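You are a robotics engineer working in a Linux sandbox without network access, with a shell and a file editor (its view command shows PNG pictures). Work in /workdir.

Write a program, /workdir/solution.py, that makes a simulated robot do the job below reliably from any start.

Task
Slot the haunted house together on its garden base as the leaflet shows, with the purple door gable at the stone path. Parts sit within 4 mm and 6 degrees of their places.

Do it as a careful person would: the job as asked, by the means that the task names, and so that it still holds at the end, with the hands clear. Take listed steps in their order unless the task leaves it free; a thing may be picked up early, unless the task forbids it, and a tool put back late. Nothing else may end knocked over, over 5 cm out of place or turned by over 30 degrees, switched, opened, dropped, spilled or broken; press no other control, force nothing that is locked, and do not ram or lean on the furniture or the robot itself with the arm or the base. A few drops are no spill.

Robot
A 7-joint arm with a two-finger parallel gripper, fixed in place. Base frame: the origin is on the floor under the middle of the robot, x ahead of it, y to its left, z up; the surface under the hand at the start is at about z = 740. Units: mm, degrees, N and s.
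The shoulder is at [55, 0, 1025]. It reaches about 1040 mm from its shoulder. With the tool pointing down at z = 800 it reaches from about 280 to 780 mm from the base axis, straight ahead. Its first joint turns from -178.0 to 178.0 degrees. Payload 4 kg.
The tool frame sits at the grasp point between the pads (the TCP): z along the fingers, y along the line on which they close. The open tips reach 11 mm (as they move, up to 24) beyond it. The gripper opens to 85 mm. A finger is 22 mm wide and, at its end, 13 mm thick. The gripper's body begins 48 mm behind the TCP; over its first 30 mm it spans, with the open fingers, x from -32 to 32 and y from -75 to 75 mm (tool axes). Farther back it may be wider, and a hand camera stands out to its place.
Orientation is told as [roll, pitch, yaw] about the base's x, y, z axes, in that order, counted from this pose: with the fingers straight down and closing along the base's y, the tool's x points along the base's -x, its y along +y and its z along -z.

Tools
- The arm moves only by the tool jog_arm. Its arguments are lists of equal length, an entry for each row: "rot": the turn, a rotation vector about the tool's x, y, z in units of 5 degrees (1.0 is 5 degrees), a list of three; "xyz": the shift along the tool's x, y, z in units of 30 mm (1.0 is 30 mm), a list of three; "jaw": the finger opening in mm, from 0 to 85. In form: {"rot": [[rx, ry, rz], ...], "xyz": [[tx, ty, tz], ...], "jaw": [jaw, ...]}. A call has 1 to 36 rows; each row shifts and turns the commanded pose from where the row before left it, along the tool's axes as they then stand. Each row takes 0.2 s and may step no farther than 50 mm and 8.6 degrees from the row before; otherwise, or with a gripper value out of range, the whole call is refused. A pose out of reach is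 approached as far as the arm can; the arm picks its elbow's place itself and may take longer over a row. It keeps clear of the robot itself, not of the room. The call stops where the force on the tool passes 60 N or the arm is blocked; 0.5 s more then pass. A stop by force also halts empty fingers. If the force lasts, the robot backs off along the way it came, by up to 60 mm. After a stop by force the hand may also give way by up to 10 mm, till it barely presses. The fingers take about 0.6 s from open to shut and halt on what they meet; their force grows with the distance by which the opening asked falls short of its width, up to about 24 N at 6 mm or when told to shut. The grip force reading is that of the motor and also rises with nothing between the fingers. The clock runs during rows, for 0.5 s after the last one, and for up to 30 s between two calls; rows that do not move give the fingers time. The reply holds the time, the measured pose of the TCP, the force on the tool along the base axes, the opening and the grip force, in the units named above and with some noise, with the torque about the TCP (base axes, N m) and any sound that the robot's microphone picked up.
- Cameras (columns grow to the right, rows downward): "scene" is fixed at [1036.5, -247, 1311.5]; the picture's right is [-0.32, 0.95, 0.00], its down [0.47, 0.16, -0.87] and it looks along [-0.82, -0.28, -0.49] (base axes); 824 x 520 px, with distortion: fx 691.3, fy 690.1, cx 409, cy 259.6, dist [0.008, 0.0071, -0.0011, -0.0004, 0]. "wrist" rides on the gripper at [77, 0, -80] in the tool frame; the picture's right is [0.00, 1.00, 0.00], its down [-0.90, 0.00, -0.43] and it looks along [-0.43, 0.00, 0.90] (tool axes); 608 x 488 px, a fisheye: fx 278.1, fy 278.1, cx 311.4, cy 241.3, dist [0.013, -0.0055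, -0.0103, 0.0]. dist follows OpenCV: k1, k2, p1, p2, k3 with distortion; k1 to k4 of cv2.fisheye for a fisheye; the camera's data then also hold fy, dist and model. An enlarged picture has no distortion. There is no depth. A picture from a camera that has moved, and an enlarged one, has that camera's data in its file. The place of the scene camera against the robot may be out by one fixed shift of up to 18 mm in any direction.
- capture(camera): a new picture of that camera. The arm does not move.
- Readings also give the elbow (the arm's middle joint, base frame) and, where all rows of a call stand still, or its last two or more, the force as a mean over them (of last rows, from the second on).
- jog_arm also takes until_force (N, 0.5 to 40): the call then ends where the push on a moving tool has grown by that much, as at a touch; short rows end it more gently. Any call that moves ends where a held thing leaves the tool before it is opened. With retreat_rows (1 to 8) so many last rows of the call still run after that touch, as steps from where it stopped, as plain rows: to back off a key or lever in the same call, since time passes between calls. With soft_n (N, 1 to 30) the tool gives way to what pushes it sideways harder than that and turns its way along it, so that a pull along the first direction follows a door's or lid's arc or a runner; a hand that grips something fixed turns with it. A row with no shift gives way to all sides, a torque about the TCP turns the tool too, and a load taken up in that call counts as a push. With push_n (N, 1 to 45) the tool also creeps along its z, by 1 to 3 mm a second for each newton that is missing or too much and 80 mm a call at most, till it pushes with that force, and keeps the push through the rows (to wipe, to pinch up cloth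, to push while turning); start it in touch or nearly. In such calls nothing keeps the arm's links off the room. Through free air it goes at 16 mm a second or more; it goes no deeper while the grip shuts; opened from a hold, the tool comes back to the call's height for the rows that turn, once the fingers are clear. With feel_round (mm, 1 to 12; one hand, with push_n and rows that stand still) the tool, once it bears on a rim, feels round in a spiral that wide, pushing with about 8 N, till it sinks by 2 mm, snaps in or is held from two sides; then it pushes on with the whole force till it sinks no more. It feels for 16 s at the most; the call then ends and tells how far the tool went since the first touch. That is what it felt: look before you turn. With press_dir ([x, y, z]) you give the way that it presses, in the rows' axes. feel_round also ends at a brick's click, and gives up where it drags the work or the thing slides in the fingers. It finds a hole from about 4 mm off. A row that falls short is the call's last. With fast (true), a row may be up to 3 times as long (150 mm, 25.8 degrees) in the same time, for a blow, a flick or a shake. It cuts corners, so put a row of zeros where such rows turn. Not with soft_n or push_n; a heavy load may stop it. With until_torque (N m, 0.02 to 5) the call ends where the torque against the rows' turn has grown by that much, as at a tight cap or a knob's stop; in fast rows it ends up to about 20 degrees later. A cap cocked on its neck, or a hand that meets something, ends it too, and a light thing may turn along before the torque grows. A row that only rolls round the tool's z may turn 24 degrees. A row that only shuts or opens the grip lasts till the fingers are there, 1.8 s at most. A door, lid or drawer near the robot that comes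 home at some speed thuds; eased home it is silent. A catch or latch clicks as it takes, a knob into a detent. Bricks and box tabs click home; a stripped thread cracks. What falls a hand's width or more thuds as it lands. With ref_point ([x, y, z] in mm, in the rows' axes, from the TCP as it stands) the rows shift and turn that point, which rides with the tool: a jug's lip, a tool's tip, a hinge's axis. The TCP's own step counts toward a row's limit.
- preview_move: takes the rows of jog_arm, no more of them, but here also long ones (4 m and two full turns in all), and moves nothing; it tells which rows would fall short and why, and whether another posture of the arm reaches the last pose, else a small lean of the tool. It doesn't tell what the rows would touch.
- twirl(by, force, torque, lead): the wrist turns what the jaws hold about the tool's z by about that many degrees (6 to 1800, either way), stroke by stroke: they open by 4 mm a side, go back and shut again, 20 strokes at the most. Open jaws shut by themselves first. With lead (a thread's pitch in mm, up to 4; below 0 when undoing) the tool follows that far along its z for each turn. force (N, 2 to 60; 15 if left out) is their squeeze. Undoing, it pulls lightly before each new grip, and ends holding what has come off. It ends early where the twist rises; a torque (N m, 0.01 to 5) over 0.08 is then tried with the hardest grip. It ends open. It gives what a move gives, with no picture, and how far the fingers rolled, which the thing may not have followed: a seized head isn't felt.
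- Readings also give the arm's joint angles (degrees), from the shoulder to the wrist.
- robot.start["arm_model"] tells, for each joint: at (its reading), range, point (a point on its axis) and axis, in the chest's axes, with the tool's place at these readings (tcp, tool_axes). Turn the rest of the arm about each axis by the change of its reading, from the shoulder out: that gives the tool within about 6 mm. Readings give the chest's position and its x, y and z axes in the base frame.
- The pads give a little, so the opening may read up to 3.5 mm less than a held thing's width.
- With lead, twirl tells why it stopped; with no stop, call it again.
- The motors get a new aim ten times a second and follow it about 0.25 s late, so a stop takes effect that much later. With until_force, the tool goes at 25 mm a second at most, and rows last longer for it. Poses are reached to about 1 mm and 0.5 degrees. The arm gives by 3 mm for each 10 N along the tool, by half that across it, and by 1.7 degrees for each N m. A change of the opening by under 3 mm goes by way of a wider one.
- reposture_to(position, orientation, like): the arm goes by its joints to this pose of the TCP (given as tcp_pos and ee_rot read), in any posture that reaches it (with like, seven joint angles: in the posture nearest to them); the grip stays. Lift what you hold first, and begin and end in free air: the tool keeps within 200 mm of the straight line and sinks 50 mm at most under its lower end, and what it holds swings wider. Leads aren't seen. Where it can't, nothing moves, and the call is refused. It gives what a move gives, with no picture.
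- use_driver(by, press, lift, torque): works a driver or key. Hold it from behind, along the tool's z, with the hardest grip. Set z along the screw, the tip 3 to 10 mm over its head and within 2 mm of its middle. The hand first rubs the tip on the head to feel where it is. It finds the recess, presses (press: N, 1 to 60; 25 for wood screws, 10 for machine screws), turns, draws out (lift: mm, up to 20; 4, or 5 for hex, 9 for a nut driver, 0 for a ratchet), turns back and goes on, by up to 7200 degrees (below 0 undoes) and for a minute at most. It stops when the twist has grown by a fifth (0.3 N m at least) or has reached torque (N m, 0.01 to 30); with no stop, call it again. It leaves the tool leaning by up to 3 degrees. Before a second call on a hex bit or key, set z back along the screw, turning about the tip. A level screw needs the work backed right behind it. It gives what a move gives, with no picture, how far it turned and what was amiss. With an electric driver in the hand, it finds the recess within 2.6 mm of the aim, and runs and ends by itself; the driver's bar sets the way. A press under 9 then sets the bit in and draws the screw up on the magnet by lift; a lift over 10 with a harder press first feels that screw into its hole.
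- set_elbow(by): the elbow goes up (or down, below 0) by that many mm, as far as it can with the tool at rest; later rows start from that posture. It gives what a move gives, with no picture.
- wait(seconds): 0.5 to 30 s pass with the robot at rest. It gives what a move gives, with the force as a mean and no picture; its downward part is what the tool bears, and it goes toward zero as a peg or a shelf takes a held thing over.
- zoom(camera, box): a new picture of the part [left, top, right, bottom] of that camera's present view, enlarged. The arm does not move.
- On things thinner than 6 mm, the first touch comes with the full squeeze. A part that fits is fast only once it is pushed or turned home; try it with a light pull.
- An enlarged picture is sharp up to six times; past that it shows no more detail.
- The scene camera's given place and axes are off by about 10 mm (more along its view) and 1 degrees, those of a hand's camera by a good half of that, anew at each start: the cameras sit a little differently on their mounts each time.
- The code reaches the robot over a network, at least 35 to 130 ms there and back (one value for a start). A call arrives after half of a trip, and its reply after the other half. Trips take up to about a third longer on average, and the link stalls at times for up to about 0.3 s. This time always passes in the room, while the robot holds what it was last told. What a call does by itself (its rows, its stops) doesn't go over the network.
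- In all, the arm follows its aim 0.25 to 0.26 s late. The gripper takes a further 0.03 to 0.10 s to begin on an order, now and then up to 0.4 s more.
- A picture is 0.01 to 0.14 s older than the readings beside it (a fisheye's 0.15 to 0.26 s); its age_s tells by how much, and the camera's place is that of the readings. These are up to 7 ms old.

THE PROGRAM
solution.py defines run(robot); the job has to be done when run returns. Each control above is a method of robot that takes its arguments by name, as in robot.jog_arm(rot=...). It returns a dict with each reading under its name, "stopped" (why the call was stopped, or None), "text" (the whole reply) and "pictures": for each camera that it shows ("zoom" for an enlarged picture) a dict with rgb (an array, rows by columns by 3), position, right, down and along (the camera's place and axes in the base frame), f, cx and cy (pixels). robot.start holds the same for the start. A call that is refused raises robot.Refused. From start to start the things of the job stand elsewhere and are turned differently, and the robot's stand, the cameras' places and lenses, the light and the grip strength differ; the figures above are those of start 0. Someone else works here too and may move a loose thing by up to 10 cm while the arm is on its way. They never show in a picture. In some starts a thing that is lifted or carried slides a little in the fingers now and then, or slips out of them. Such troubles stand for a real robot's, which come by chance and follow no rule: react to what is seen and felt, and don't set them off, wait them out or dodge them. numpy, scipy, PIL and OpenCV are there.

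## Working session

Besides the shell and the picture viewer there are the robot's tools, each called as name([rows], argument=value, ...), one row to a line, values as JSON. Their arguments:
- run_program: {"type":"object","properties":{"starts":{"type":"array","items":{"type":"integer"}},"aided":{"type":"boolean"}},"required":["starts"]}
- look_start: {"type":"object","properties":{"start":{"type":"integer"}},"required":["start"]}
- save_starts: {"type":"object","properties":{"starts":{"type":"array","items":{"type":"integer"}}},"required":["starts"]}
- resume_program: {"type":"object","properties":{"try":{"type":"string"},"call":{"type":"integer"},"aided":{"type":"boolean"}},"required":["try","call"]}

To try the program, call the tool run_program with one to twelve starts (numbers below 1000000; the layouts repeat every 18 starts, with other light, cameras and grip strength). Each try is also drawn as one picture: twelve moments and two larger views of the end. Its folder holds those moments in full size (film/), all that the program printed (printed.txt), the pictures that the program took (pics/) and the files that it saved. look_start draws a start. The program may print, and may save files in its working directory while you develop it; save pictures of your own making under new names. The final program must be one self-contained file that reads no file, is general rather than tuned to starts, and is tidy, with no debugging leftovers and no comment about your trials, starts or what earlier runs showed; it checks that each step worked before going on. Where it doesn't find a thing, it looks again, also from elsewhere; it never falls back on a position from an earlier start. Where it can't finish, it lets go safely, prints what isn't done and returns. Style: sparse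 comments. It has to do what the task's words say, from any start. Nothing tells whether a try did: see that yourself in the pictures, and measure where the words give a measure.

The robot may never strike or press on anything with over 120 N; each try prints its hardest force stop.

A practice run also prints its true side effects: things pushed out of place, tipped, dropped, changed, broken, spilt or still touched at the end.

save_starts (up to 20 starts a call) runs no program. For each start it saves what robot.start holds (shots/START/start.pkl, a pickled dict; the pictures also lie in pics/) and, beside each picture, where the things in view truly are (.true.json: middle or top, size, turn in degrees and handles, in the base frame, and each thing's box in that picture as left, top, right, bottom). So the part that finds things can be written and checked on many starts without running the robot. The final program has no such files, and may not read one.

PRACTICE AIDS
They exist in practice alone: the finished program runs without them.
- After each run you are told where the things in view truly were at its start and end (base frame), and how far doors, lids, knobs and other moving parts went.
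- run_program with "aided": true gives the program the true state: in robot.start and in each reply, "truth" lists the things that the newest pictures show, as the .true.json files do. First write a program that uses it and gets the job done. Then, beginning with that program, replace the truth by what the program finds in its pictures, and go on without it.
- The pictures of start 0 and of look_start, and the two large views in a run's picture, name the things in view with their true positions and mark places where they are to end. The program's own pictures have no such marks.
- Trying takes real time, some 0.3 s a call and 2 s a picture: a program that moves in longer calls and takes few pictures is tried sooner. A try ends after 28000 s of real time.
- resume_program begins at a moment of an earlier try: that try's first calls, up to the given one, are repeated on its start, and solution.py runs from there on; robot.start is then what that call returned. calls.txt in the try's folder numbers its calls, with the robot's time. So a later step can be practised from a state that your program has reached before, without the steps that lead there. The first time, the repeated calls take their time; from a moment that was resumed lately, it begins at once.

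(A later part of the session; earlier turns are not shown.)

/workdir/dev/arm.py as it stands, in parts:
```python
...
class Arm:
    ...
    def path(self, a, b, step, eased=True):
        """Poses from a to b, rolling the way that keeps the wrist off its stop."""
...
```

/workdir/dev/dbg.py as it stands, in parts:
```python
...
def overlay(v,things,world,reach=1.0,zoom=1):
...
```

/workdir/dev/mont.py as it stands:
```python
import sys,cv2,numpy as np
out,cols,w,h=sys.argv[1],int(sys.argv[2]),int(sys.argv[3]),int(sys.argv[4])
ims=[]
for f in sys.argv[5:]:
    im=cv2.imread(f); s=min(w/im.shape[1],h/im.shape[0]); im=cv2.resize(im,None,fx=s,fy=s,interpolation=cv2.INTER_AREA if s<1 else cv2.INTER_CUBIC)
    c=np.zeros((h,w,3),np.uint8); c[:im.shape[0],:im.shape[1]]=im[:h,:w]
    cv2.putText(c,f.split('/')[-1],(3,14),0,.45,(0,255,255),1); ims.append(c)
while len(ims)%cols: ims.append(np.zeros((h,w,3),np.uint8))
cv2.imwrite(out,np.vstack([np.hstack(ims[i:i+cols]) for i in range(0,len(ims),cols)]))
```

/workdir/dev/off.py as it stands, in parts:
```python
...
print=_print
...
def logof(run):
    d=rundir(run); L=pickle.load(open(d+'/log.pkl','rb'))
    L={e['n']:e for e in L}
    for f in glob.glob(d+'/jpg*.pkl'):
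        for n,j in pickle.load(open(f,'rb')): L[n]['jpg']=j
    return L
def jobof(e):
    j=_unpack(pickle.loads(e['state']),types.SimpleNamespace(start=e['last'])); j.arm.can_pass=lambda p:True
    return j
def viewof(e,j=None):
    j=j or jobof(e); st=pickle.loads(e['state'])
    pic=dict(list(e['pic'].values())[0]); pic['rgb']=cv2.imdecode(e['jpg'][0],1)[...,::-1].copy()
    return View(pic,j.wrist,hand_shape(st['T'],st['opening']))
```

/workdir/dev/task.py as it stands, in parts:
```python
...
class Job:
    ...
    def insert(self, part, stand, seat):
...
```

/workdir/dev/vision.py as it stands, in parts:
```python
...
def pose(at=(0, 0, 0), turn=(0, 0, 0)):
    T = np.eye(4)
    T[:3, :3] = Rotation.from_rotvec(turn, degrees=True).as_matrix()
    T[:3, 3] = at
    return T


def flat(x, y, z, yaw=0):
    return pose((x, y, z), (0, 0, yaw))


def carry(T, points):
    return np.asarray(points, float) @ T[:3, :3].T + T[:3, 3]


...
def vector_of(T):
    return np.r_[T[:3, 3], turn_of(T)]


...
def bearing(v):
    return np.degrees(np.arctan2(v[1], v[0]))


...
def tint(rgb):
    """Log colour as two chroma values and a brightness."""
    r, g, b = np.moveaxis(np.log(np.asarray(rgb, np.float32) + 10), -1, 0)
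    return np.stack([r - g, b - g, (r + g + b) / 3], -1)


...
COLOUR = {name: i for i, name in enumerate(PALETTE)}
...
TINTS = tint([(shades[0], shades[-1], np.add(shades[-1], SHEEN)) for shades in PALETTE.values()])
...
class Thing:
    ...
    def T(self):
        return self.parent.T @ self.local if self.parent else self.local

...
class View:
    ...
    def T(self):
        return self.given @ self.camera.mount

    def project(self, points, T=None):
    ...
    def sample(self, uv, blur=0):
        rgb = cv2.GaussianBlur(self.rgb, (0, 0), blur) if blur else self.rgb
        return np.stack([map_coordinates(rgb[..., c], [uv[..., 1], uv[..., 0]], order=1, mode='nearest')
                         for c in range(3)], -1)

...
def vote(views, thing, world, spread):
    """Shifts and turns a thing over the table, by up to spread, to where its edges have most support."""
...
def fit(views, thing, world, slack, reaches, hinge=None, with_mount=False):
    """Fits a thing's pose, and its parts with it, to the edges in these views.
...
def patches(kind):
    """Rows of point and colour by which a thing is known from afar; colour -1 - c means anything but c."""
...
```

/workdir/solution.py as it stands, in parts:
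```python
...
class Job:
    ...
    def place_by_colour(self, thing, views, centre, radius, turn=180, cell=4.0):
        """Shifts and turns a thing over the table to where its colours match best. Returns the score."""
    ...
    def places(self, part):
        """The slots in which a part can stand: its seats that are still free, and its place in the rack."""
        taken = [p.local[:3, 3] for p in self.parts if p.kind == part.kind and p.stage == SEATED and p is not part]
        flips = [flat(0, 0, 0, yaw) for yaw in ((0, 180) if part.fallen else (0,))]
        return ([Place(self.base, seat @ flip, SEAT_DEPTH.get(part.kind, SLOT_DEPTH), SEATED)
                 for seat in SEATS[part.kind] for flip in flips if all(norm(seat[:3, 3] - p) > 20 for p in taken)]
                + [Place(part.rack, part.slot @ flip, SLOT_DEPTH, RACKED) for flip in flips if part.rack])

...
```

```bash
cd /workdir; cat dev/tail.py; cat dev/mk.py; cat dev/off.py; cat dev/show.py; cat /tmp/sub.py; cat dev/chk.py
```

```text
# ======== debugging only
import base64, pickle, time, traceback, zlib
np.set_printoptions(suppress=True, linewidth=200)
_LOG, _TXT, _JOB = [], [], []
_OPT = dict(OPTIONS)


def _pack(j):
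    index = lambda t: 'arm' if t is j.arm else things.index(t) if t is not None else None
    things = j.world + [p for p in j.parts if p not in j.world]
    place = lambda p: p and (index(p.stand), p.local, p.depth, p.stage)
    return dict(mount=j.wrist.mount, cast=j.wrist.cast, T=j.arm.T, opening=j.arm.now['opening'],
                arm={k: v for k, v in j.arm.__dict__.items() if k not in ('robot', 'now')},
                whole={k: v for k, v in j.whole.picture.items() if k != 'rgb'}, shape=j.whole.rgb.shape,
                things=[(t.kind, t.local, index(t.parent), t in j.world, (index(t.rack), t.slot, t.stage, t.fallen, t.misses) if isinstance(t, Part) else None) for t in things],
                table=j.table, back=j.back, lost=index(j.lost), held=index(j.held), grasp=j.grasp and tuple(j.grasp), origin=place(j.origin), first_hold=j.first_hold)


def _unpack(s, robot):
    j = Job.__new__(Job)
    j.robot, j.wrist, j.arm = robot, Camera(), Arm.__new__(Arm)
    j.arm.__dict__.update(s['arm'], robot=robot, now=robot.start)
    j.wrist.mount, j.wrist.cast, j.chance = s['mount'], s['cast'], np.random.default_rng(0)
    j.whole = View(dict(s['whole'], rgb=np.zeros(s['shape'])), j.wrist)
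    things = [Part(k, l) if extra else Thing(k, l) for k, l, _, _, extra in s['things']]
    get = lambda i: j.arm if i == 'arm' else things[i] if i is not None else None
    place = lambda p: p and Place(get(p[0]), *p[1:])
    for t, (_, _, parent, _, extra) in zip(things, s['things']):
        t.parent = get(parent)
        if extra:
            t.rack, t.slot, t.stage, t.fallen, t.misses = get(extra[0]), *(list(extra[1:]) + [0])[:4]
            t.misses = t.misses if isinstance(t.misses, int) else 0
            t.stage = min(t.stage, LOOSE)
    j.world, j.parts = [t for t, r in zip(things, s['things']) if r[3]], [t for t in things if isinstance(t, Part)]
    j.base, j.table, j.back, j.lost, j.held = things[0], s['table'], s['back'], get(s['lost']), get(s['held'])
    j.grasp, j.origin, j.first_hold = s['grasp'] and Grasp(*s['grasp']), place(s['origin']), s['first_hold']
    for k, v in _OPT.get('attrs', {}).items():
        setattr(j, k, v)
    return j


class _Spy:
    def __init__(self, robot):
        self._r, self.start, self.Refused, self.n, self.last = robot, robot.start, robot.Refused, _OPT.get('n', 0), robot.start

    def __getattr__(self, name):
        def call(**kw):
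            state = pickle.dumps(_pack(_JOB[-1]))
            r = getattr(self._r, name)(**kw)
            self.n += 1
            if 'tcp_pos' in r:
                self.last = r
            if r.get('stopped') and 'as much as was asked' not in r['stopped']:
                print('    !!', r['stopped'])
            for line in r['text'].split('\n'):
                if any(w in line for w in ('sound', 'heard', 'micro', 'thud', 'click')):
                    print('    !!', self.n, line[:250])
            _LOG.append(dict(state=state, n=self.n, name=name, kw=kw, last={k: v for k, v in self.last.items() if k not in ('pictures', 'text', 'truth')}, text=r['text'],
                             truth=r.get('truth'), jpg=[cv2.imencode('.jpg', p['rgb'][..., ::-1], [cv2.IMWRITE_JPEG_QUALITY, 93, cv2.IMWRITE_JPEG_SAMPLING_FACTOR, cv2.IMWRITE_JPEG_SAMPLING_FACTOR_444])[1] for p in r.get('pictures', {}).values()], pic={c: {k: v for k, v in p.items() if k != 'rgb'} for c, p in r.get('pictures', {}).items()}))
            return r
        return call


_NAMES = {'tree': 'bare tree', 'side': 'house side', 'roof': 'house roof'}


def hook(job, p):
    truth = _LOG[-1]['truth'] if _LOG else None
    mid = carry(p.T, p.middle)
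    ts = [t for t in truth or [] if t['name'] == _NAMES.get(p.kind, p.kind)]
    if ts:
        t = min(ts, key=lambda t: norm(mid - t['centre']))
        d = (mid - job.arm.offset - t['centre']) @ p.T[:3, :3]
        tilt = np.degrees(np.arccos(min(1, p.T[2, 2])))
        print('     truth: est-true', d.round(1), 'tilt est/true', round(tilt, 1), t['tilt'], '<<<<<' if norm(d) > 2.2 or abs(tilt - t['tilt']) > 1.6 else '')


_print = print
_spy = None


def print(*a):
    line = f'[{_spy.n if _spy else 0} {_spy.last.get("t", 0) if _spy else 0:.0f}s] ' + ' '.join(str(x) for x in a)
    _TXT.append(line)
    if _OPT.get('loud') or str(a[0]).startswith(('Setback', 'Setting', 'Stopped', 'Not in', 'The house', 'DROP')):
        _print(line)


def _sabotage(job):
    """Practice drops: lets go of a part at a chosen point."""
    drops = _OPT.get('drops')
    if not drops:
        return
    key = tuple(np.round(job.base.T[:2, 3]))
    rng = np.random.default_rng(int(abs(job.wrist.mount[0, 3]) * 1e4) + _OPT.get('seed', 0))
    kinds = [drops[rng.integers(len(drops))]] if _OPT.get('one') else list(drops)
    for kind in _OPT.get('skip', []):
        STEPS.remove(kind)
    if _OPT.get('one') == 'only':
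        STEPS[:] = {'window gable': STEPS[:1], 'door gable': STEPS[:2], 'side': STEPS[:4], 'roof': STEPS[:5]}.get(kinds[0], kinds)
    insert = job.insert

    def dropping(place):
        part, arm = job.held, job.arm
        if part.kind in kinds and place.stage == SEATED:
            kinds.remove(part.kind)
            a, b = arm.aim, place.stand.T @ place.local @ inv(part.local)
            legs = [(a, job.over(a)), (job.over(a), job.over(b)), (job.over(b), raised(b, place.depth + 12))]
            leg, t = _OPT.get('leg', rng.choice(3, p=(.25, .6, .15))), _OPT.get('t', rng.uniform(0.1, 0.9))
            for p, q in legs[:leg]:
                arm.travel(q)
            p, q = legs[leg]
            out = np.r_[(q[:2, 3] - arm.shoulder[:2]) / norm(q[:2, 3] - arm.shoulder[:2]), 0] * _OPT.get('out', 0)
            path = [arm.drawn_in(P) for P in arm.path(arm.aim, pose(out) @ q @ pose(turn=rng.normal(0, 2.5, 3)), 40)]
            k = int(t * len(path))
            rows = arm.rows(path[:k + 3])
            rows['jaw'][k:] = [12.0 + job.grasp.width] * len(rows['jaw'][k:])
            arm.now, arm.aim, arm.jaw = job.robot.jog_arm(**rows), path[:k + 3][-1], 12 + job.grasp.width
            print('DROP', part.kind, leg, round(t, 2), carry(part.T, (0, 0, 0)).round())
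            arm.jog([arm.aim] * 3)
            arm.grip(0)
            job.check_grip()
        return insert(place)
    job.insert = dropping

    count = {}

    def skipping(name):
        f = getattr(job, name)

        def g(part):
            try:
                count[id(part)] = count.get(id(part), 0) + 1
                if count[id(part)] > 9:
                    raise Stuck('debug cap')
                return f(part)
            except Stuck as trouble:
                kind = part.kind
                gone = {'window gable': [kind, 'side', 'roof'], 'door gable': [kind, 'side', 'roof'], 'side': [kind, 'roof']}.get(kind, [kind])
                STEPS[:] = [k for k in STEPS if k not in gone]
                job.lost = None
                print('DROP gave up', kind)
                raise Trouble(str(trouble))
        setattr(job, name, g)
    skipping('locate'), skipping('drag')


_init, _survey = Job.__init__, Job.survey


def _new_init(self, robot):
    _JOB.append(self)
    if 'state' in _OPT:
        self.__dict__.update(_unpack(pickle.loads(zlib.decompress(base64.b64decode(_OPT['state']))), robot).__dict__)
        self.arm.aim = self.arm.T
    else:
        _init(self, robot)


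def _new_survey(self):
    if 'state' not in _OPT:
        _survey(self)
    if 'steps' in _OPT:
        STEPS[:] = _OPT['steps']
    globals().update(_OPT.get('globals', {}))
    _sabotage(self)


Job.__init__, Job.survey = _new_init, _new_survey
_run = run


def run(robot):
    global _spy
    _spy = _Spy(robot)
    t = time.time()
    try:
        _run(_spy)
    except Exception:
        print('Stopped', traceback.format_exc())
    finally:
        for k in range(0, len(_LOG), 300):
            pickle.dump([(e['n'], e.pop('jpg')) for e in _LOG[k:k + 300]], open(f'jpg{k // 300}.pkl', 'wb'))
        pickle.dump(_LOG, open('log.pkl', 'wb'))
        open('dbg.txt', 'w').write('\n'.join(_TXT) + '\n')
        _print('real', round(time.time() - t), 'cpu', round(time.process_time()))
#!/usr/bin/env python3
"""mk.py final | mk.py "dict(...)" [run call]"""
import sys,glob,pickle,zlib,base64,py_compile
src='\n\n'.join(open(f'/workdir/dev/{f}.py').read().strip()+'\n' for f in ('vision','arm','job'))
a=sys.argv[1:]
if a and a[0]=='final': src=''.join(l for l in src.splitlines(True) if '#DEBUG' not in l)
else:
    opt=eval(a[0]) if a else {}
    if len(a)>1:
        d=a[1] if '/' in a[1] else sorted(glob.glob(f'/workdir/runs/{a[1]}*'),key=len)[0]; L={e['n']:e for e in pickle.load(open(d+'/log.pkl','rb'))}
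        n=int(a[2]); opt.update(n=n,state=base64.b64encode(zlib.compress(L[n+1]['state'])).decode())
    src+=open('/workdir/dev/tail.py').read().replace('OPTIONS',repr(opt))
open('/workdir/solution.py','w').write(src); py_compile.compile('/workdir/solution.py',doraise=True)
import sys, json, pickle, glob, types, os
import numpy as np
V=os.environ.get('V',''); src=''.join(open(f'/workdir/dev/{f}.py').read()+'\n' for f in ('vision'+V,'arm','job'))+open('/workdir/dev/tail.py').read().replace('OPTIONS','dict(loud=1)')
exec(src)
from dbg import overlay
print=_print
def rundir(run): return run if '/' in str(run) else sorted(glob.glob(f'/workdir/runs/{run}*'),key=len)[0]
def logof(run):
    d=rundir(run); L=pickle.load(open(d+'/log.pkl','rb'))
    L={e['n']:e for e in L}
    for f in glob.glob(d+'/jpg*.pkl'):
        for n,j in pickle.load(open(f,'rb')): L[n]['jpg']=j
    return L
def jobof(e):
    j=_unpack(pickle.loads(e['state']),types.SimpleNamespace(start=e['last'])); j.arm.can_pass=lambda p:True
    return j
def viewof(e,j=None):
    j=j or jobof(e); st=pickle.loads(e['state'])
    pic=dict(list(e['pic'].values())[0]); pic['rgb']=cv2.imdecode(e['jpg'][0],1)[...,::-1].copy()
    return View(pic,j.wrist,hand_shape(st['T'],st['opening']))
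"""show.py run n n ... [run n ...]: pictures with the model as believed just after each"""
import sys; sys.path.insert(0,'/workdir/dev')
from off import *
ims=[]
for a in sys.argv[1:]:
    if not a.isdigit(): L=logof(a); continue
    n=max(k for k in L if k<=int(a) and L[k]["pic"]); v=viewof(L[n]); j=jobof(L[n+1] if n+1 in L else L[n]); j.arm.now=L[n]['last']
    im=overlay(v,j.world,j.world,1.5)
    f=f'/tmp/o{len(ims)}_{n}.png'; cv2.imwrite(f,im); ims.append(f)
os.system(f'python3 /workdir/dev/mont.py /workdir/dev/m.png {min(3,len(ims))} 608 608 '+' '.join(ims))
def sub(f,a,b,n=1):
    f='/workdir/dev/'+f+'.py'; s=open(f).read(); assert s.count(a)>=1,(f,a); assert n==0 or s.count(a)==n,(f,a,s.count(a)); open(f,'w').write(s.replace(a,b))
"""chk.py < lines 'start | base x y z yaw | door ... ' as pasted from the truth printout"""
import sys,re,numpy as np
SEAT={'window gable':[(-28,56,811)],'door gable':[(-28,-20,811)],'ghost':[(60,-48,778)],'bare tree':[(68,30,796)],'house roof':[(-28,18,860)],'house side':[(-70,18,791),(14,18,791)]}
for line in sys.stdin:
    if not line.strip(): continue
    items=[(m[1].strip(),np.array(eval(m[2])),float(m[3])) for m in re.finditer(r'([a-z ]+) middle (\[[^\]]*\]), turned (-?[\d.]+)',line)]
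    _,b,a=[i for i in items if i[0]=='garden base'][0]; c,s=np.cos(np.radians(a)),np.sin(np.radians(a)); worst=(0,''); wa=0; n=0
    for k,p,y in items:
        if k in SEAT:
            d=p-b; q=np.array([c*d[0]+s*d[1],-s*d[0]+c*d[1],p[2]]); e=min(np.linalg.norm(q-t) for t in SEAT[k]); n+=1
            per=180 if k in('house side','house roof') else 360
            da=abs((y-a-(90 if k=='house side' else 0)+per/2)%per-per/2); worst=max(worst,(e,k)); wa=max(wa,da)
    print(line.split()[0],n,'parts; worst',round(worst[0],1),'mm',worst[1],wa,'deg')
```

```bash
cd /workdir; head -20 runs/030_start241/dbg.txt; cat dev/dbg.py; ls runs | wc -l; ls runs/*/log.pkl | wc -l; ls runs/*/jpg0.pkl | wc -l; grep -h "calib" runs/*/dbg.txt | awk '{print $4}' | sort | uniq -c; df -h /workdir | tail -1
```

```text
[15 20s] calib 0.64 [ 323.06 -509.41  753.42    0.      0.     -5.2 ] [-3.04  7.49  3.49  0.01  0.74 -0.31] [-0.9   0.14  0.36] [0.11 0.   0.01]
[36 53s] calib 0.62 [ 319.92 -511.85  754.7     0.      0.     -5.29] [ 0.86  7.38  2.44  0.1   0.69 -0.21] [-1.09  0.11 -0.45] [ 0.11  0.01 -0.01]
[57 89s] calib 0.63 [ 321.42 -510.22  754.81    0.      0.     -5.25] [-1.6   7.91  2.45  0.06  0.79 -0.23] [-1.05  0.38 -0.25] [ 0.11  0.   -0.05]
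[78 125s] calib 0.63 [ 322.29 -509.73  754.65    0.      0.     -5.19] [-2.52  8.06  2.65  0.06  0.78 -0.29] [-1.02  0.1   0.07] [ 0.11  0.   -0.01]
[78 125s] Stopped: the garden base was not found
[80 134s] Not in place: window gable, door gable, side, side, roof, ghost, tree
import numpy as np, cv2
def overlay(v,things,world,reach=1.0,zoom=1):
    im=cv2.resize(np.ascontiguousarray(v.picture['rgb'][...,::-1]),None,fx=zoom,fy=zoom)
    e=v.outline(things,world)
    if len(e):
        at,_=v.across(e); spot,out,scale,ok=v.match(e,reach)
        for a,s,k,sc in zip(at,spot,ok,scale):
            good=k and np.linalg.norm(a-s)<max(1,.45*sc)
            P=lambda q:tuple(int(x) for x in np.rint((q+.5)*zoom-.5))
            cv2.circle(im,P(a),1,(0,255,0) if good else (0,255,255) if k else (0,0,255),-1)
            if k and not good: cv2.line(im,P(a),P(s),(0,255,255))
    return im
150
127
77
      1 0.62
      2 0.63
      1 0.64
      1 0.73
      1 0.82
      2 0.83
      1 0.87
      6 0.88
      1 0.89
      6 0.9
      7 0.91
      9 0.92
     13 0.93
     18 0.94
     19 0.95
     14 0.96
      3 0.97
/dev/vda        252G  7.2G   75G   9% /
```

```bash
cd /workdir; grep -H "calib" runs/02[5-9]*/dbg.txt runs/030*/dbg.txt | cut -c1-220
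```

```text
runs/025_start150/dbg.txt:[15 20s] calib 0.82 [ 600.18 -369.64  755.96   -0.     -0.   -131.74] [-3.41  4.06  7.91  0.04 -0.34  0.42] [-0.57  0.23 -0.49] [ 0.11 -0.09  0.07]
runs/025_start154/dbg.txt:[15 20s] calib 0.94 [ 188.32 -659.86  755.19   -0.     -0.    -90.66] [-1.64  4.5  -2.91  0.01 -0.13 -0.32] [-0.65 -0.72 -0.1 ] [ 0.11 -0.02  0.02]
runs/025_start155/dbg.txt:[15 22s] calib 0.94 [ 317.59 -607.8   755.32   -0.     -0.   -168.79] [-2.2   3.57 -5.78 -0.27  0.31  0.13] [-0.27  0.98 -0.38] [0.03 0.1  0.15]
runs/025_start156/dbg.txt:[15 21s] calib 0.94 [ 313.16 -560.65  754.83   -0.     -0.   -177.66] [ 1.7  -1.35  1.27 -1.17  0.    0.33] [-0.05  1.07 -0.27] [0.06 0.03 0.13]
runs/025_start157/dbg.txt:[15 22s] calib 0.95 [ 224.93 -607.38  755.59    0.      0.    173.67] [-1.74  3.02 -5.13 -0.15  0.76  0.07] [ 1.07  0.45 -0.39] [0.06 0.02 0.12]
runs/025_start158/dbg.txt:[15 20s] calib 0.96 [ 321.2  -602.54  755.01    0.      0.     97.27] [ 2.61 -0.82 11.37  0.22 -0.6  -0.36] [-0.05  0.97 -0.98] [0.05 0.03 0.09]
runs/025_start168/dbg.txt:[15 22s] calib 0.96 [ 601.17 -370.5   755.48   -0.     -0.   -131.76] [  8.33  -3.82 -11.8    0.04  -0.31  -0.24] [ 0.26 -1.07  0.12] [ 0.1  -0.05  0.  ]
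runs/025_start171/dbg.txt:[15 20s] calib 0.94 [ 574.31 -364.07  755.88   -0.     -0.   -132.85] [ 1.52  7.73 10.96  0.21 -0.58  0.21] [ 0.33 -0.98  0.28] [0.05 0.03 0.13]
runs/025_start177/dbg.txt:[15 22s] calib 0.96 [ 263.18 -655.15  755.57   -0.     -0.   -168.11] [-0.36  1.53 13.07  0.52 -0.18  0.02] [ 0.93  0.53 -0.28] [0.03 0.02 0.13]
runs/025_start178/dbg.txt:[15 21s] calib 0.95 [ 264.59 -668.86  755.41   -0.     -0.   -170.4 ] [-4.29  5.13  8.73  0.06  0.2  -0.36] [-0.87  0.08 -0.39] [ 0.07 -0.01  0.08]
runs/025_start179/dbg.txt:[15 19s] calib 0.95 [ 203.39 -653.18  754.79    0.      0.    174.12] [ 5.55 -3.25 -0.92  0.23  0.09 -0.44] [-0.41 -0.98 -0.7 ] [ 0.07 -0.02  0.07]
runs/025_start184/dbg.txt:[15 21s] calib 0.94 [ 218.72 -609.54  754.91   -0.     -0.   -172.3 ] [ 1.09 -4.88 -5.35  0.18  0.03 -0.3 ] [-0.85 -0.81 -0.67] [0.05 0.03 0.05]
runs/029_start212/dbg.txt:[15 22s] calib 0.95 [ 321.68 -603.51  755.83    0.      0.     97.24] [ 6.25 -1.11 -0.22 -0.13  0.09  0.27] [ 0.93 -0.08 -0.23] [0.04 0.02 0.14]
runs/029_start213/dbg.txt:[15 21s] calib 0.9 [ 261.09 -655.69  755.11   -0.     -0.   -168.16] [ 7.22  1.7   0.25 -0.01  0.24  0.18] [-0.79  0.28 -0.55] [0.09 0.03 0.03]
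runs/029_start214/dbg.txt:[15 22s] calib 0.88 [ 265.52 -668.49  755.26   -0.     -0.   -170.29] [-0.67  0.02  7.64 -0.08 -0.11 -0.24] [-0.33  0.54 -0.6 ] [ 0.05 -0.02  0.09]
runs/029_start215/dbg.txt:[15 22s] calib 0.83 [ 204.55 -650.8   755.22    0.      0.    174.24] [ 0.4  -2.2   5.83 -0.34  0.03  0.58] [ 0.11  0.97 -1.25] [ 0.07 -0.03  0.07]
runs/029_start216/dbg.txt:[15 21s] calib 0.91 [ 324.26 -486.45  755.53    0.      0.    175.28] [ 0.06 -3.76  1.21  0.16  0.11  0.12] [-0.78  0.68 -0.25] [ 0.09 -0.01  0.03]
runs/029_start217/dbg.txt:[15 20s] calib 0.94 [ 377.81 -551.75  755.22    0.      0.     79.47] [-2.84  5.17 -5.61 -0.21  0.26 -0.33] [ 0.06  0.94 -0.37] [0.06 0.02 0.18]
runs/029_start218/dbg.txt:[15 21s] calib 0.93 [ 276.62 -572.39  755.47    0.      0.      5.43] [ 3.77  4.1   5.93 -0.04  0.22 -0.26] [ 0.6  -0.44 -0.02] [ 0.07 -0.01  0.09]
runs/029_start219/dbg.txt:[15 20s] calib 0.9 [ 368.84 -566.84  754.92   -0.     -0.   -177.52] [-3.03  0.55 -2.8  -0.37 -0.   -0.32] [ 0.94 -0.16  0.15] [ 0.11 -0.03 -0.06]
runs/029_start220/dbg.txt:[15 22s] calib 0.96 [ 219.81 -609.84  755.42   -0.     -0.   -172.23] [ 2.03  2.54 12.61  0.67 -0.71 -0.37] [ 0.84 -0.19  0.15] [ 0.07 -0.02  0.15]
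runs/029_start221/dbg.txt:[15 21s] calib 0.96 [ 221.08 -617.72  755.27   -0.     -0.   -174.92] [ 0.39 -2.91 11.45 -0.06  0.02  0.04] [-0.12 -1.03 -0.61] [0.05 0.02 0.15]
runs/029_start226/dbg.txt:[15 23s] calib 0.94 [ 188.62 -660.18  755.25   -0.     -0.    -90.69] [-2.46 -3.68  2.11 -0.04  0.28 -0.28] [ 0.16 -1.07 -1.43] [ 0.09 -0.04  0.06]
runs/029_start227/dbg.txt:[15 20s] calib 0.96 [ 317.31 -608.86  755.93   -0.     -0.   -168.81] [8.13 1.34 3.45 0.59 0.51 0.52] [-0.6   0.   -0.26] [0.04 0.06 0.07]
runs/030_start212/dbg.txt:[15 22s] calib 0.94 [ 321.74 -603.54  755.82    0.      0.     97.26] [ 5.96 -1.26 -0.22 -0.15  0.14  0.26] [ 0.95 -0.07 -0.02] [0.04 0.02 0.14]
runs/030_start230/dbg.txt:[15 20s] calib 0.87 [ 321.46 -604.24  755.79    0.      0.     97.31] [ 5.63 -1.92 -3.45  0.11  0.22 -0.13] [ 0.03 -0.59  0.12] [0.07 0.01 0.07]
runs/030_start231/dbg.txt:[15 22s] calib 0.91 [ 262.03 -655.22  755.31   -0.     -0.   -168.09] [ 9.06  4.15  3.76  0.09 -0.26  0.24] [-0.22  0.74  0.24] [ 0.12 -0.03  0.13]
runs/030_start232/dbg.txt:[15 21s] calib 0.89 [ 265.25 -670.13  755.64   -0.     -0.   -170.3 ] [  4.5    8.02 -16.3   -0.23  -0.21   0.21] [-0.56 -0.85  0.01] [0.06 0.   0.05]
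runs/030_start233/dbg.txt:[15 22s] calib 0.94 [ 204.21 -652.29  755.04    0.      0.    174.06] [-2.36  4.77 13.13 -0.37 -0.68  0.54] [ 0.21 -0.96 -0.32] [ 0.08 -0.02  0.12]
runs/030_start234/dbg.txt:[15 21s] calib 0.91 [ 325.14 -487.78  754.97    0.      0.    175.41] [ 6.82  2.06 -9.39 -0.18 -0.39  0.29] [-0.06 -0.86 -0.14] [0.05 0.03 0.2 ]
runs/030_start235/dbg.txt:[15 21s] calib 0.96 [ 378.72 -553.46  756.14    0.      0.     79.49] [-3.12  1.27 -3.38 -0.64 -0.1   0.32] [ 0.99  0.12 -0.55] [ 0.07 -0.02  0.3 ]
runs/030_start236/dbg.txt:[15 22s] calib 0.95 [ 276.83 -571.15  754.51    0.      0.      5.33] [-4.39  0.05 -1.33  0.46  0.24  0.37] [ 0.05  0.8  -0.82] [ 0.12 -0.02  0.07]
runs/030_start237/dbg.txt:[15 21s] calib 0.83 [ 366.19 -567.84  755.43   -0.     -0.   -177.67] [ 2.63  0.09  4.77 -0.26 -1.1   0.32] [-1.07 -0.48  0.58] [ 0.08 -0.02  0.1 ]
runs/030_start238/dbg.txt:[15 19s] calib 0.93 [ 218.61 -610.22  755.74   -0.     -0.   -172.32] [ 1.52  3.71 -2.33  0.52 -0.61  0.17] [-0.71 -0.79 -0.61] [0.06 0.01 0.07]
runs/030_start241/dbg.txt:[15 20s] calib 0.64 [ 323.06 -509.41  753.42    0.      0.     -5.2 ] [-3.04  7.49  3.49  0.01  0.74 -0.31] [-0.9   0.14  0.36] [0.11 0.   0.01]
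runs/030_start241/dbg.txt:[36 53s] calib 0.62 [ 319.92 -511.85  754.7     0.      0.     -5.29] [ 0.86  7.38  2.44  0.1   0.69 -0.21] [-1.09  0.11 -0.45] [ 0.11  0.01 -0.01]
runs/030_start241/dbg.txt:[57 89s] calib 0.63 [ 321.42 -510.22  754.81    0.      0.     -5.25] [-1.6   7.91  2.45  0.06  0.79 -0.23] [-1.05  0.38 -0.25] [ 0.11  0.   -0.05]
runs/030_start241/dbg.txt:[78 125s] calib 0.63 [ 322.29 -509.73  754.65    0.      0.     -5.19] [-2.52  8.06  2.65  0.06  0.78 -0.29] [-1.02  0.1   0.07] [ 0.11  0.   -0.01]
runs/030_start243/dbg.txt:[15 21s] calib 0.95 [ 574.95 -362.49  755.52   -0.     -0.   -132.98] [ 0.97  0.03  7.84  0.3  -0.43 -0.1 ] [0.79 0.58 0.21] [0.09 0.02 0.14]
```

```bash
cd /workdir; cat > dev/c1.py <<'EOF'
import sys; sys.path.insert(0,'/workdir/dev')
from off import *
L=logof(sys.argv[1])
pics=[n for n in sorted(L) if L[n]['pic']][:10]
j=jobof(L[pics[-1]])
print([ (n,L[n]['name']) for n in pics])
tr=[t for t in L[pics[-1]]['truth'] if 'base' in t['name']]; print(tr)
wide=[viewof(L[n],j) for n in pics[0::2]]; close=[viewof(L[n],j) for n in pics[1::2]]
base=j.base; centre=base.T[:3,3]
print(vector_of(base.T).round(1))
j.place_by_colour(base,wide,centre,200); print(vector_of(base.T).round(1))
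lawn = carry(base.T, [row[:3] for row in patches('base') if row[3] == COLOUR['green']])
j.wrist.cast = np.median([tint(v.sample(v.project(lawn))) for v in wide], (0, 1)) - TINTS[COLOUR['green'], 0]
share = fit(close, base, j.world, [20, 20, 15, 0, 0, 10], [16, 12, 8, 4, 2, 1, 1], with_mount=True)
print(share, vector_of(base.T).round(2), vector_of(j.wrist.mount).round(2))
ims=[]
for k,v in enumerate(close):
    f=f'/tmp/o{k}.png'; cv2.imwrite(f,overlay(v,j.world,j.world,1.5)); ims.append(f)
os.system(f'python3 /workdir/dev/mont.py /workdir/dev/m.png 3 608 608 '+' '.join(ims))
EOF
OMP_NUM_THREADS=1 python3 dev/c1.py 030_start241
```

```text
[(2, 'capture'), (3, 'zoom'), (5, 'capture'), (6, 'zoom'), (8, 'capture'), (9, 'zoom'), (11, 'capture'), (12, 'zoom'), (14, 'capture'), (15, 'zoom')]
[{'name': 'garden base', 'centre': [315.0, -518.0, 748.0], 'size': [200.0, 150.0, 16.0], 'yaw': -5.0, 'tilt': 0, 'foot_top_z': [740.0, 756.0]}]
[ 311.9 -532.   756.     0.     0.    -6. ]
[ 327.9 -516.   756.     0.     0.    -6. ]
0.6394437051038955 [ 323.09 -509.37  753.44    0.      0.     -5.21] [-3.12  7.47  3.48 -0.    0.75 -0.31]
```

View /workdir/dev/m.png

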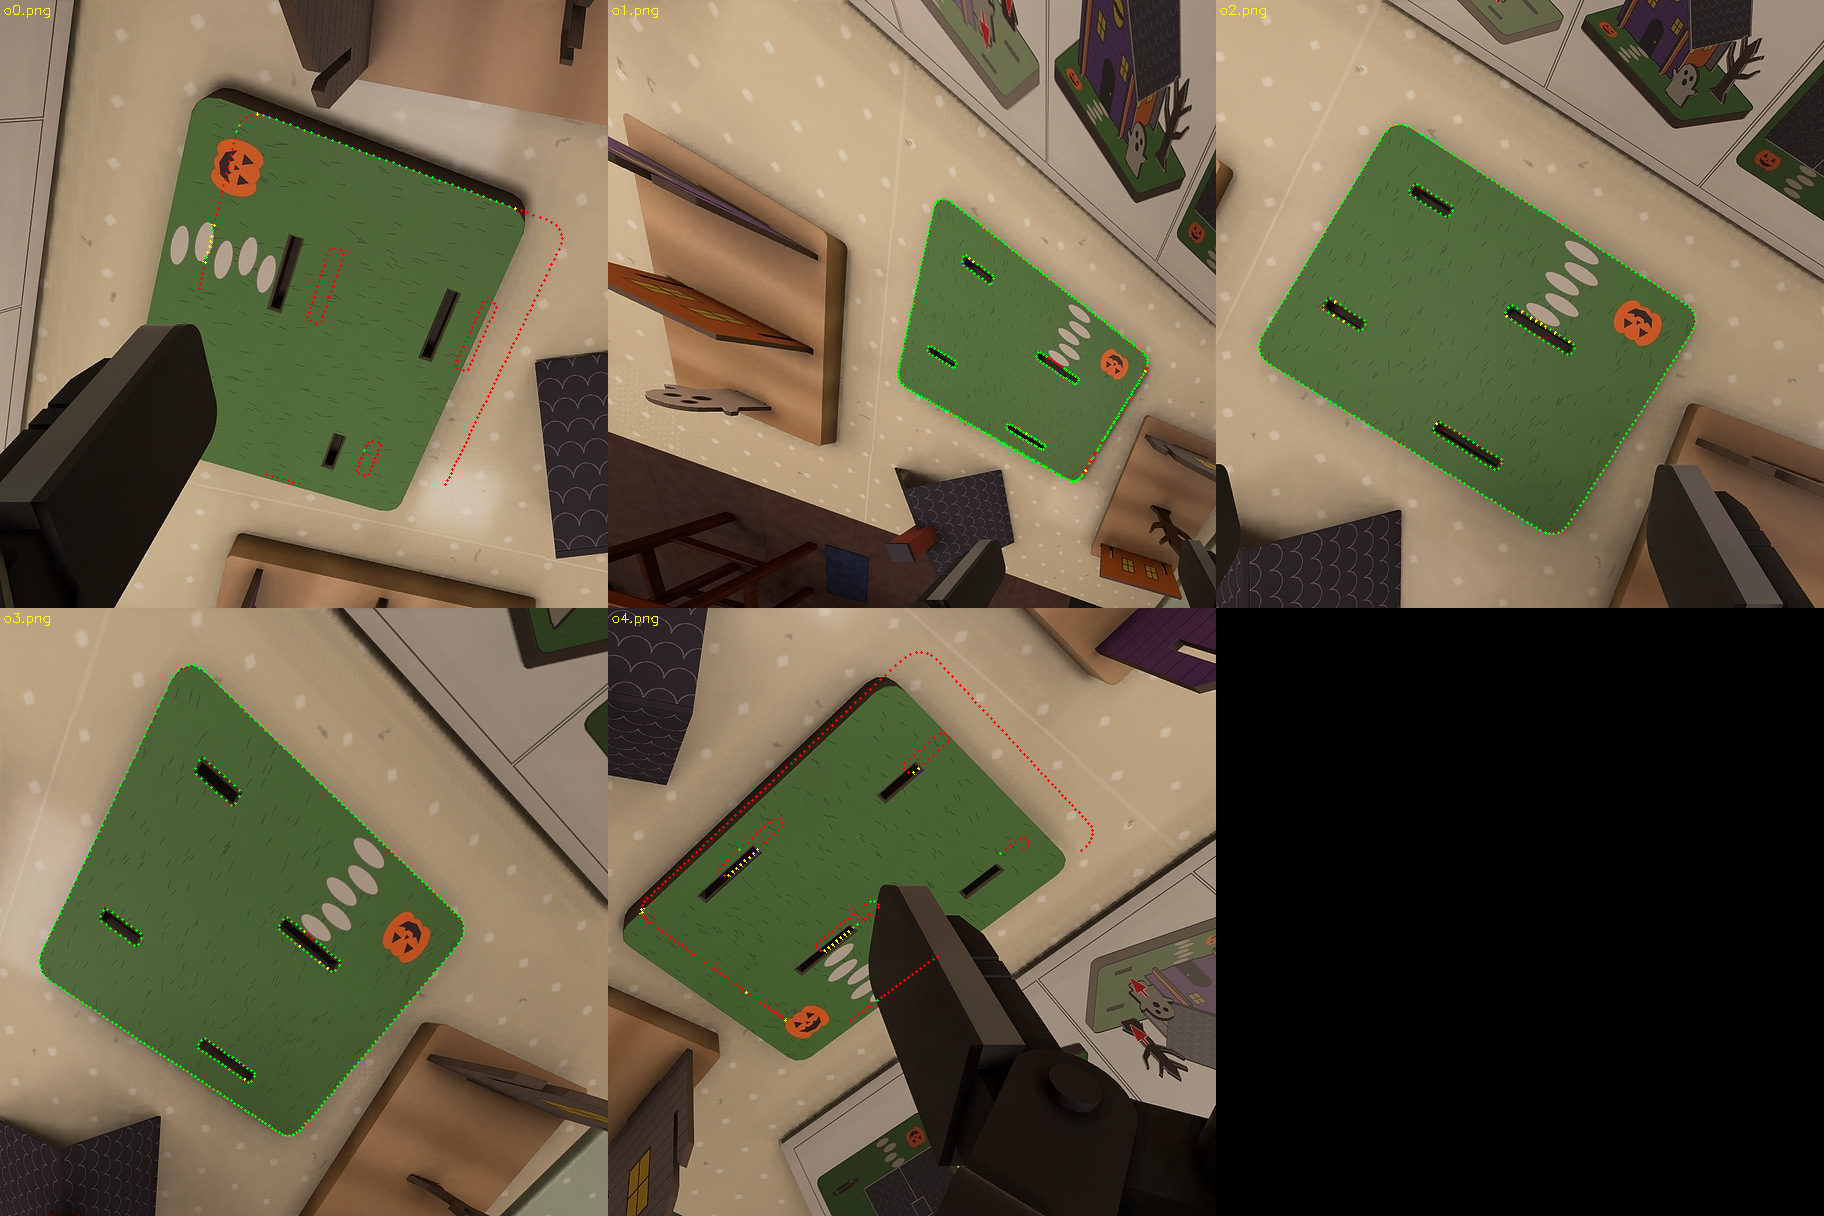

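```bash
cd /workdir; cat > dev/c2.py <<'EOF'
import sys,time; sys.path.insert(0,'/workdir/dev')
from off import *
import off
def old(j,wide,close):
    return fit(close, j.base, j.world, [20, 20, 15, 0, 0, 10], [16, 12, 8, 4, 2, 1, 1], with_mount=True)
def new(j,wide,close):
    base=j.base; first=base.local; places=[]
    for view in close:
        base.local=first
        vote([view],base,j.world,28)
        s=fit([view],base,j.world,[10,10,15,0,0,5],[8,4,2])
        places.append(base.T[:3,3])
    A=np.vstack([np.c_[-v.T[:3,:3],np.eye(3)] for v in close]+[np.c_[0.1*np.eye(3),np.zeros((3,3))]])
    x=np.linalg.lstsq(A,np.concatenate(places+[np.zeros(3)]),rcond=None)[0]
    j.wrist.mount=pose(x[:3]); base.local=flat(*x[3:],bearing(first[:,0]))
    j.dbg=(x.round(1),(A@x-np.concatenate(places+[np.zeros(3)])).round()[:15])
    return fit(close, j.base, j.world, [20, 20, 15, 0, 0, 10], [12, 8, 4, 2, 1, 1], with_mount=True)
rng=np.random.default_rng(1)
sig=float(sys.argv[1])
for d in sorted(sum([glob.glob('/workdir/runs/'+p+'*') for p in sys.argv[2:]],[])):
    if not os.path.exists(d+'/jpg0.pkl'): continue
    L=logof(d)
    pics=[n for n in sorted(L) if L[n]['pic']][:10]
    if [L[n]['name'] for n in pics]!=['capture','zoom']*5 or pics[0]>4: continue
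    tr=[t for t in L[pics[-1]]['truth'] or [] if 'base' in t['name']]
    err=pose(rng.normal(0,1,3)*(sig,sig,1.5*sig),rng.normal(0,sig/10,3))
    out=[]
    for f in (old,new):
        j=jobof(L[pics[-1]])
        wide=[viewof(L[n],j) for n in pics[0::2]]; close=[viewof(L[n],j) for n in pics[1::2]]
        for v in wide+close: v.given=v.given@err
        base=j.base; centre=base.T[:3,3]
        j.place_by_colour(base,wide,centre,200)
        lawn = carry(base.T, [row[:3] for row in patches('base') if row[3] == COLOUR['green']])
        j.wrist.cast = np.median([tint(v.sample(v.project(lawn))) for v in wide], (0, 1)) - TINTS[COLOUR['green'], 0]
        t=time.time(); s=f(j,wide,close)
        out.append(f'{s:.2f} {vector_of(base.T)[[0,1,2,5]].round(1)} {time.time()-t:.1f}s'+('  <<<<' if s<.72 else ''))
    print(d[-13:],*out,vector_of(j.wrist.mount).round(1),j.dbg if s<.8 else '',flush=True)
EOF
export OMP_NUM_THREADS=1; python3 dev/c2.py 0 030_start241 030_start237 029_start215 025_start150; (python3 dev/c2.py 7 030 > /tmp/a1 &  python3 dev/c2.py 7 029 > /tmp/a2; wait); cat /tmp/a1 /tmp/a2
```

```text
/025_start150 0.83 [ 600.2 -369.6  755.9 -131.7] 1.1s 0.83 [ 600.2 -369.6  755.9 -131.7] 2.6s [-3.5  4.1  8.   0.  -0.3  0.4] 
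/029_start215 0.83 [ 204.6 -650.8  755.2  174.2] 1.1s 0.83 [ 204.6 -650.8  755.2  174.2] 2.5s [ 0.4 -2.2  5.8 -0.3  0.   0.6] 
/030_start237 0.82 [ 366.2 -567.8  755.5 -177.7] 1.1s 0.82 [ 366.2 -567.8  755.5 -177.7] 2.4s [ 2.6  0.1  4.8 -0.3 -1.1  0.3] 
/030_start241 0.64 [ 323.1 -509.4  753.4   -5.2] 0.6s  <<<< 0.96 [ 313.9 -517.7  754.8   -5.2] 2.5s [ 7.9  6.5  2.   0.4  0.9 -0.2] 
/030_start212 0.94 [ 321.7 -603.5  755.8   97.3] 1.4s 0.94 [ 321.7 -603.5  755.8   97.3] 2.6s [ 3.6 -7.  -3.8  0.8 -0.5 -0.1] 
/030_start230 0.58 [ 329.  -596.1  754.5   97.3] 1.2s  <<<< 0.86 [ 321.5 -604.2  755.8   97.3] 2.8s [ 9.4 -6.1 -7.3 -0.1  0.2 -0.5] 
/030_start231 0.57 [ 273.8 -661.1  755.5 -168.1] 1.2s  <<<< 0.91 [ 262.  -655.2  755.3 -168.1] 2.6s [14.2  5.4  8.8 -0.3 -0.3  0.5] 
/030_start232 0.89 [ 265.3 -670.1  755.6 -170.3] 1.2s 0.89 [ 265.3 -670.1  755.7 -170.3] 2.9s [ 10.4   9.8 -16.2  -0.   -1.1  -0.5] 
/030_start233 0.45 [ 213.7 -663.6  757.   173.8] 1.6s  <<<< 0.54 [ 218.  -650.8  755.3  174. ] 2.5s  <<<< [ 3.2 17.4 14.5  0.1 -0.9  0.4] (array([   1.7,   13.5,   20.8,  221.7, -653.2,  748.2]), array([ -7.,  11.,   2.,   5.,  -3.,   2.,   6.,   1.,  -1.,   5.,  -1.,  -1., -10.,  -9.,  -1.]))
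/030_start234 0.45 [ 325.4 -506.6  761.8  175.2] 1.0s  <<<< 0.90 [ 325.1 -487.8  755.   175.4] 2.6s [-7.9  9.8 -5.7 -1.6 -0.8 -0.2] 
/030_start235 0.45 [ 385.7 -564.9  759.4   79.2] 1.2s  <<<< 0.96 [ 378.7 -553.5  756.2   79.5] 2.7s [ 0.3 12.8 -5.2 -0.7  0.8  0.8] 
/030_start236 0.95 [ 276.8 -571.2  754.5    5.3] 1.2s 0.95 [ 276.8 -571.2  754.5    5.3] 2.7s [-3.9  6.6 -0.3  0.4  0.2  0.7] 
/030_start237 0.82 [ 366.2 -567.8  755.5 -177.7] 1.1s 0.82 [ 366.2 -567.8  755.4 -177.7] 2.3s [-1.5 -6.2  1.3  0.3 -1.6  0.7] 
/030_start238 0.93 [ 218.6 -610.2  755.7 -172.3] 1.2s 0.93 [ 218.6 -610.2  755.8 -172.3] 2.7s [ -4.8  11.2 -11.9   0.5   0.3   0.4] 
/030_start241 0.96 [ 313.9 -517.7  754.9   -5.2] 1.2s 0.96 [ 313.9 -517.7  754.8   -5.2] 2.4s [ 7.5  4.5 12.4  1.2  0.8  0.1] 
/030_start243 0.95 [ 575.  -362.5  755.5 -133. ] 1.1s 0.95 [ 575.  -362.5  755.5 -133. ] 2.3s [-1.  -5.2 25.2  0.1 -1.3  0.1] 
/029_start212 0.95 [ 321.7 -603.5  755.8   97.2] 1.3s 0.95 [ 321.7 -603.5  755.8   97.2] 3.0s [ 3.8 -6.8 -3.8  0.8 -0.5 -0. ] 
/029_start213 0.90 [ 261.1 -655.7  755.1 -168.2] 1.2s 0.91 [ 261.1 -655.7  755.1 -168.2] 2.5s [11.  -2.4 -3.6 -0.2  0.2 -0.2] 
/029_start214 0.87 [ 265.5 -668.5  755.3 -170.3] 1.2s 0.87 [ 265.5 -668.5  755.3 -170.3] 2.5s [ 4.5  1.3 12.7 -0.5 -0.1 -0. ] 
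/029_start215 0.83 [ 204.5 -650.8  755.2  174.2] 1.1s 0.83 [ 204.5 -650.8  755.2  174.2] 2.7s [ 5.8 -0.5  5.9 -0.2 -0.9 -0.1] 
/029_start216 0.56 [ 341.5 -477.5  755.2  175.3] 1.2s  <<<< 0.91 [ 324.3 -486.4  755.5  175.3] 2.5s [19.1  9.4  3.2  0.5 -0.  -0. ] 
/029_start217 0.37 [ 374.5 -577.2  761.1   79.8] 1.1s  <<<< 0.37 [ 387.1 -568.9  758.6   78.7] 2.4s  <<<< [-14.2   1.2 -12.7  -0.6  -1.1  -0.4] (array([ -23.5,    4.3,   -9.6,  381.8, -572. ,  756.8]), array([21., -8.,  5., -9., -4., -0., -9., -6., -6., -8., -6., -4.,  4., 23.,  5.]))
/029_start218 0.51 [ 289.8 -580.8  755.4    5.6] 1.1s  <<<< 0.53 [ 287.9 -579.6  755.5    5.5] 2.5s  <<<< [-1.1  9.1  1.6  0.7  1.2  0.1] (array([   5.3,    4.8,   -3.2,  288.2, -581.6,  758.9]), array([-2., -1., -1.,  0.,  2., -1., -0., -1., -4.,  0.,  1.,  4.,  2., -1.,  2.]))
/029_start219 0.90 [ 368.8 -566.8  754.9 -177.5] 1.2s 0.90 [ 368.8 -566.8  754.9 -177.5] 2.7s [-2.6  7.2 -1.8 -0.4 -0.   0. ] 
/029_start220 0.67 [ 215.1 -607.6  754.5 -172.2] 1.3s  <<<< 0.96 [ 219.8 -609.8  755.4 -172.2] 2.7s [-2.2 -3.8  9.2  1.2 -1.2 -0. ] 
/029_start221 0.96 [ 221.1 -617.7  755.3 -174.9] 1.2s 0.96 [ 221.1 -617.7  755.3 -174.9] 2.3s [-5.7  4.6  2.  -0.   0.9  0.3] 
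/029_start226 0.94 [ 188.6 -660.2  755.3  -90.7] 1.2s 0.94 [ 188.6 -660.2  755.3  -90.7] 1.9s [-2.9 -5.8 12.3  0.7  0.1  0. ] 
/029_start227 0.96 [ 317.3 -608.9  756.  -168.8] 1.0s 0.96 [ 317.3 -608.9  755.9 -168.8] 1.7s [ 6.2 -3.9 20.9  0.4 -0.3  0.7] 
```

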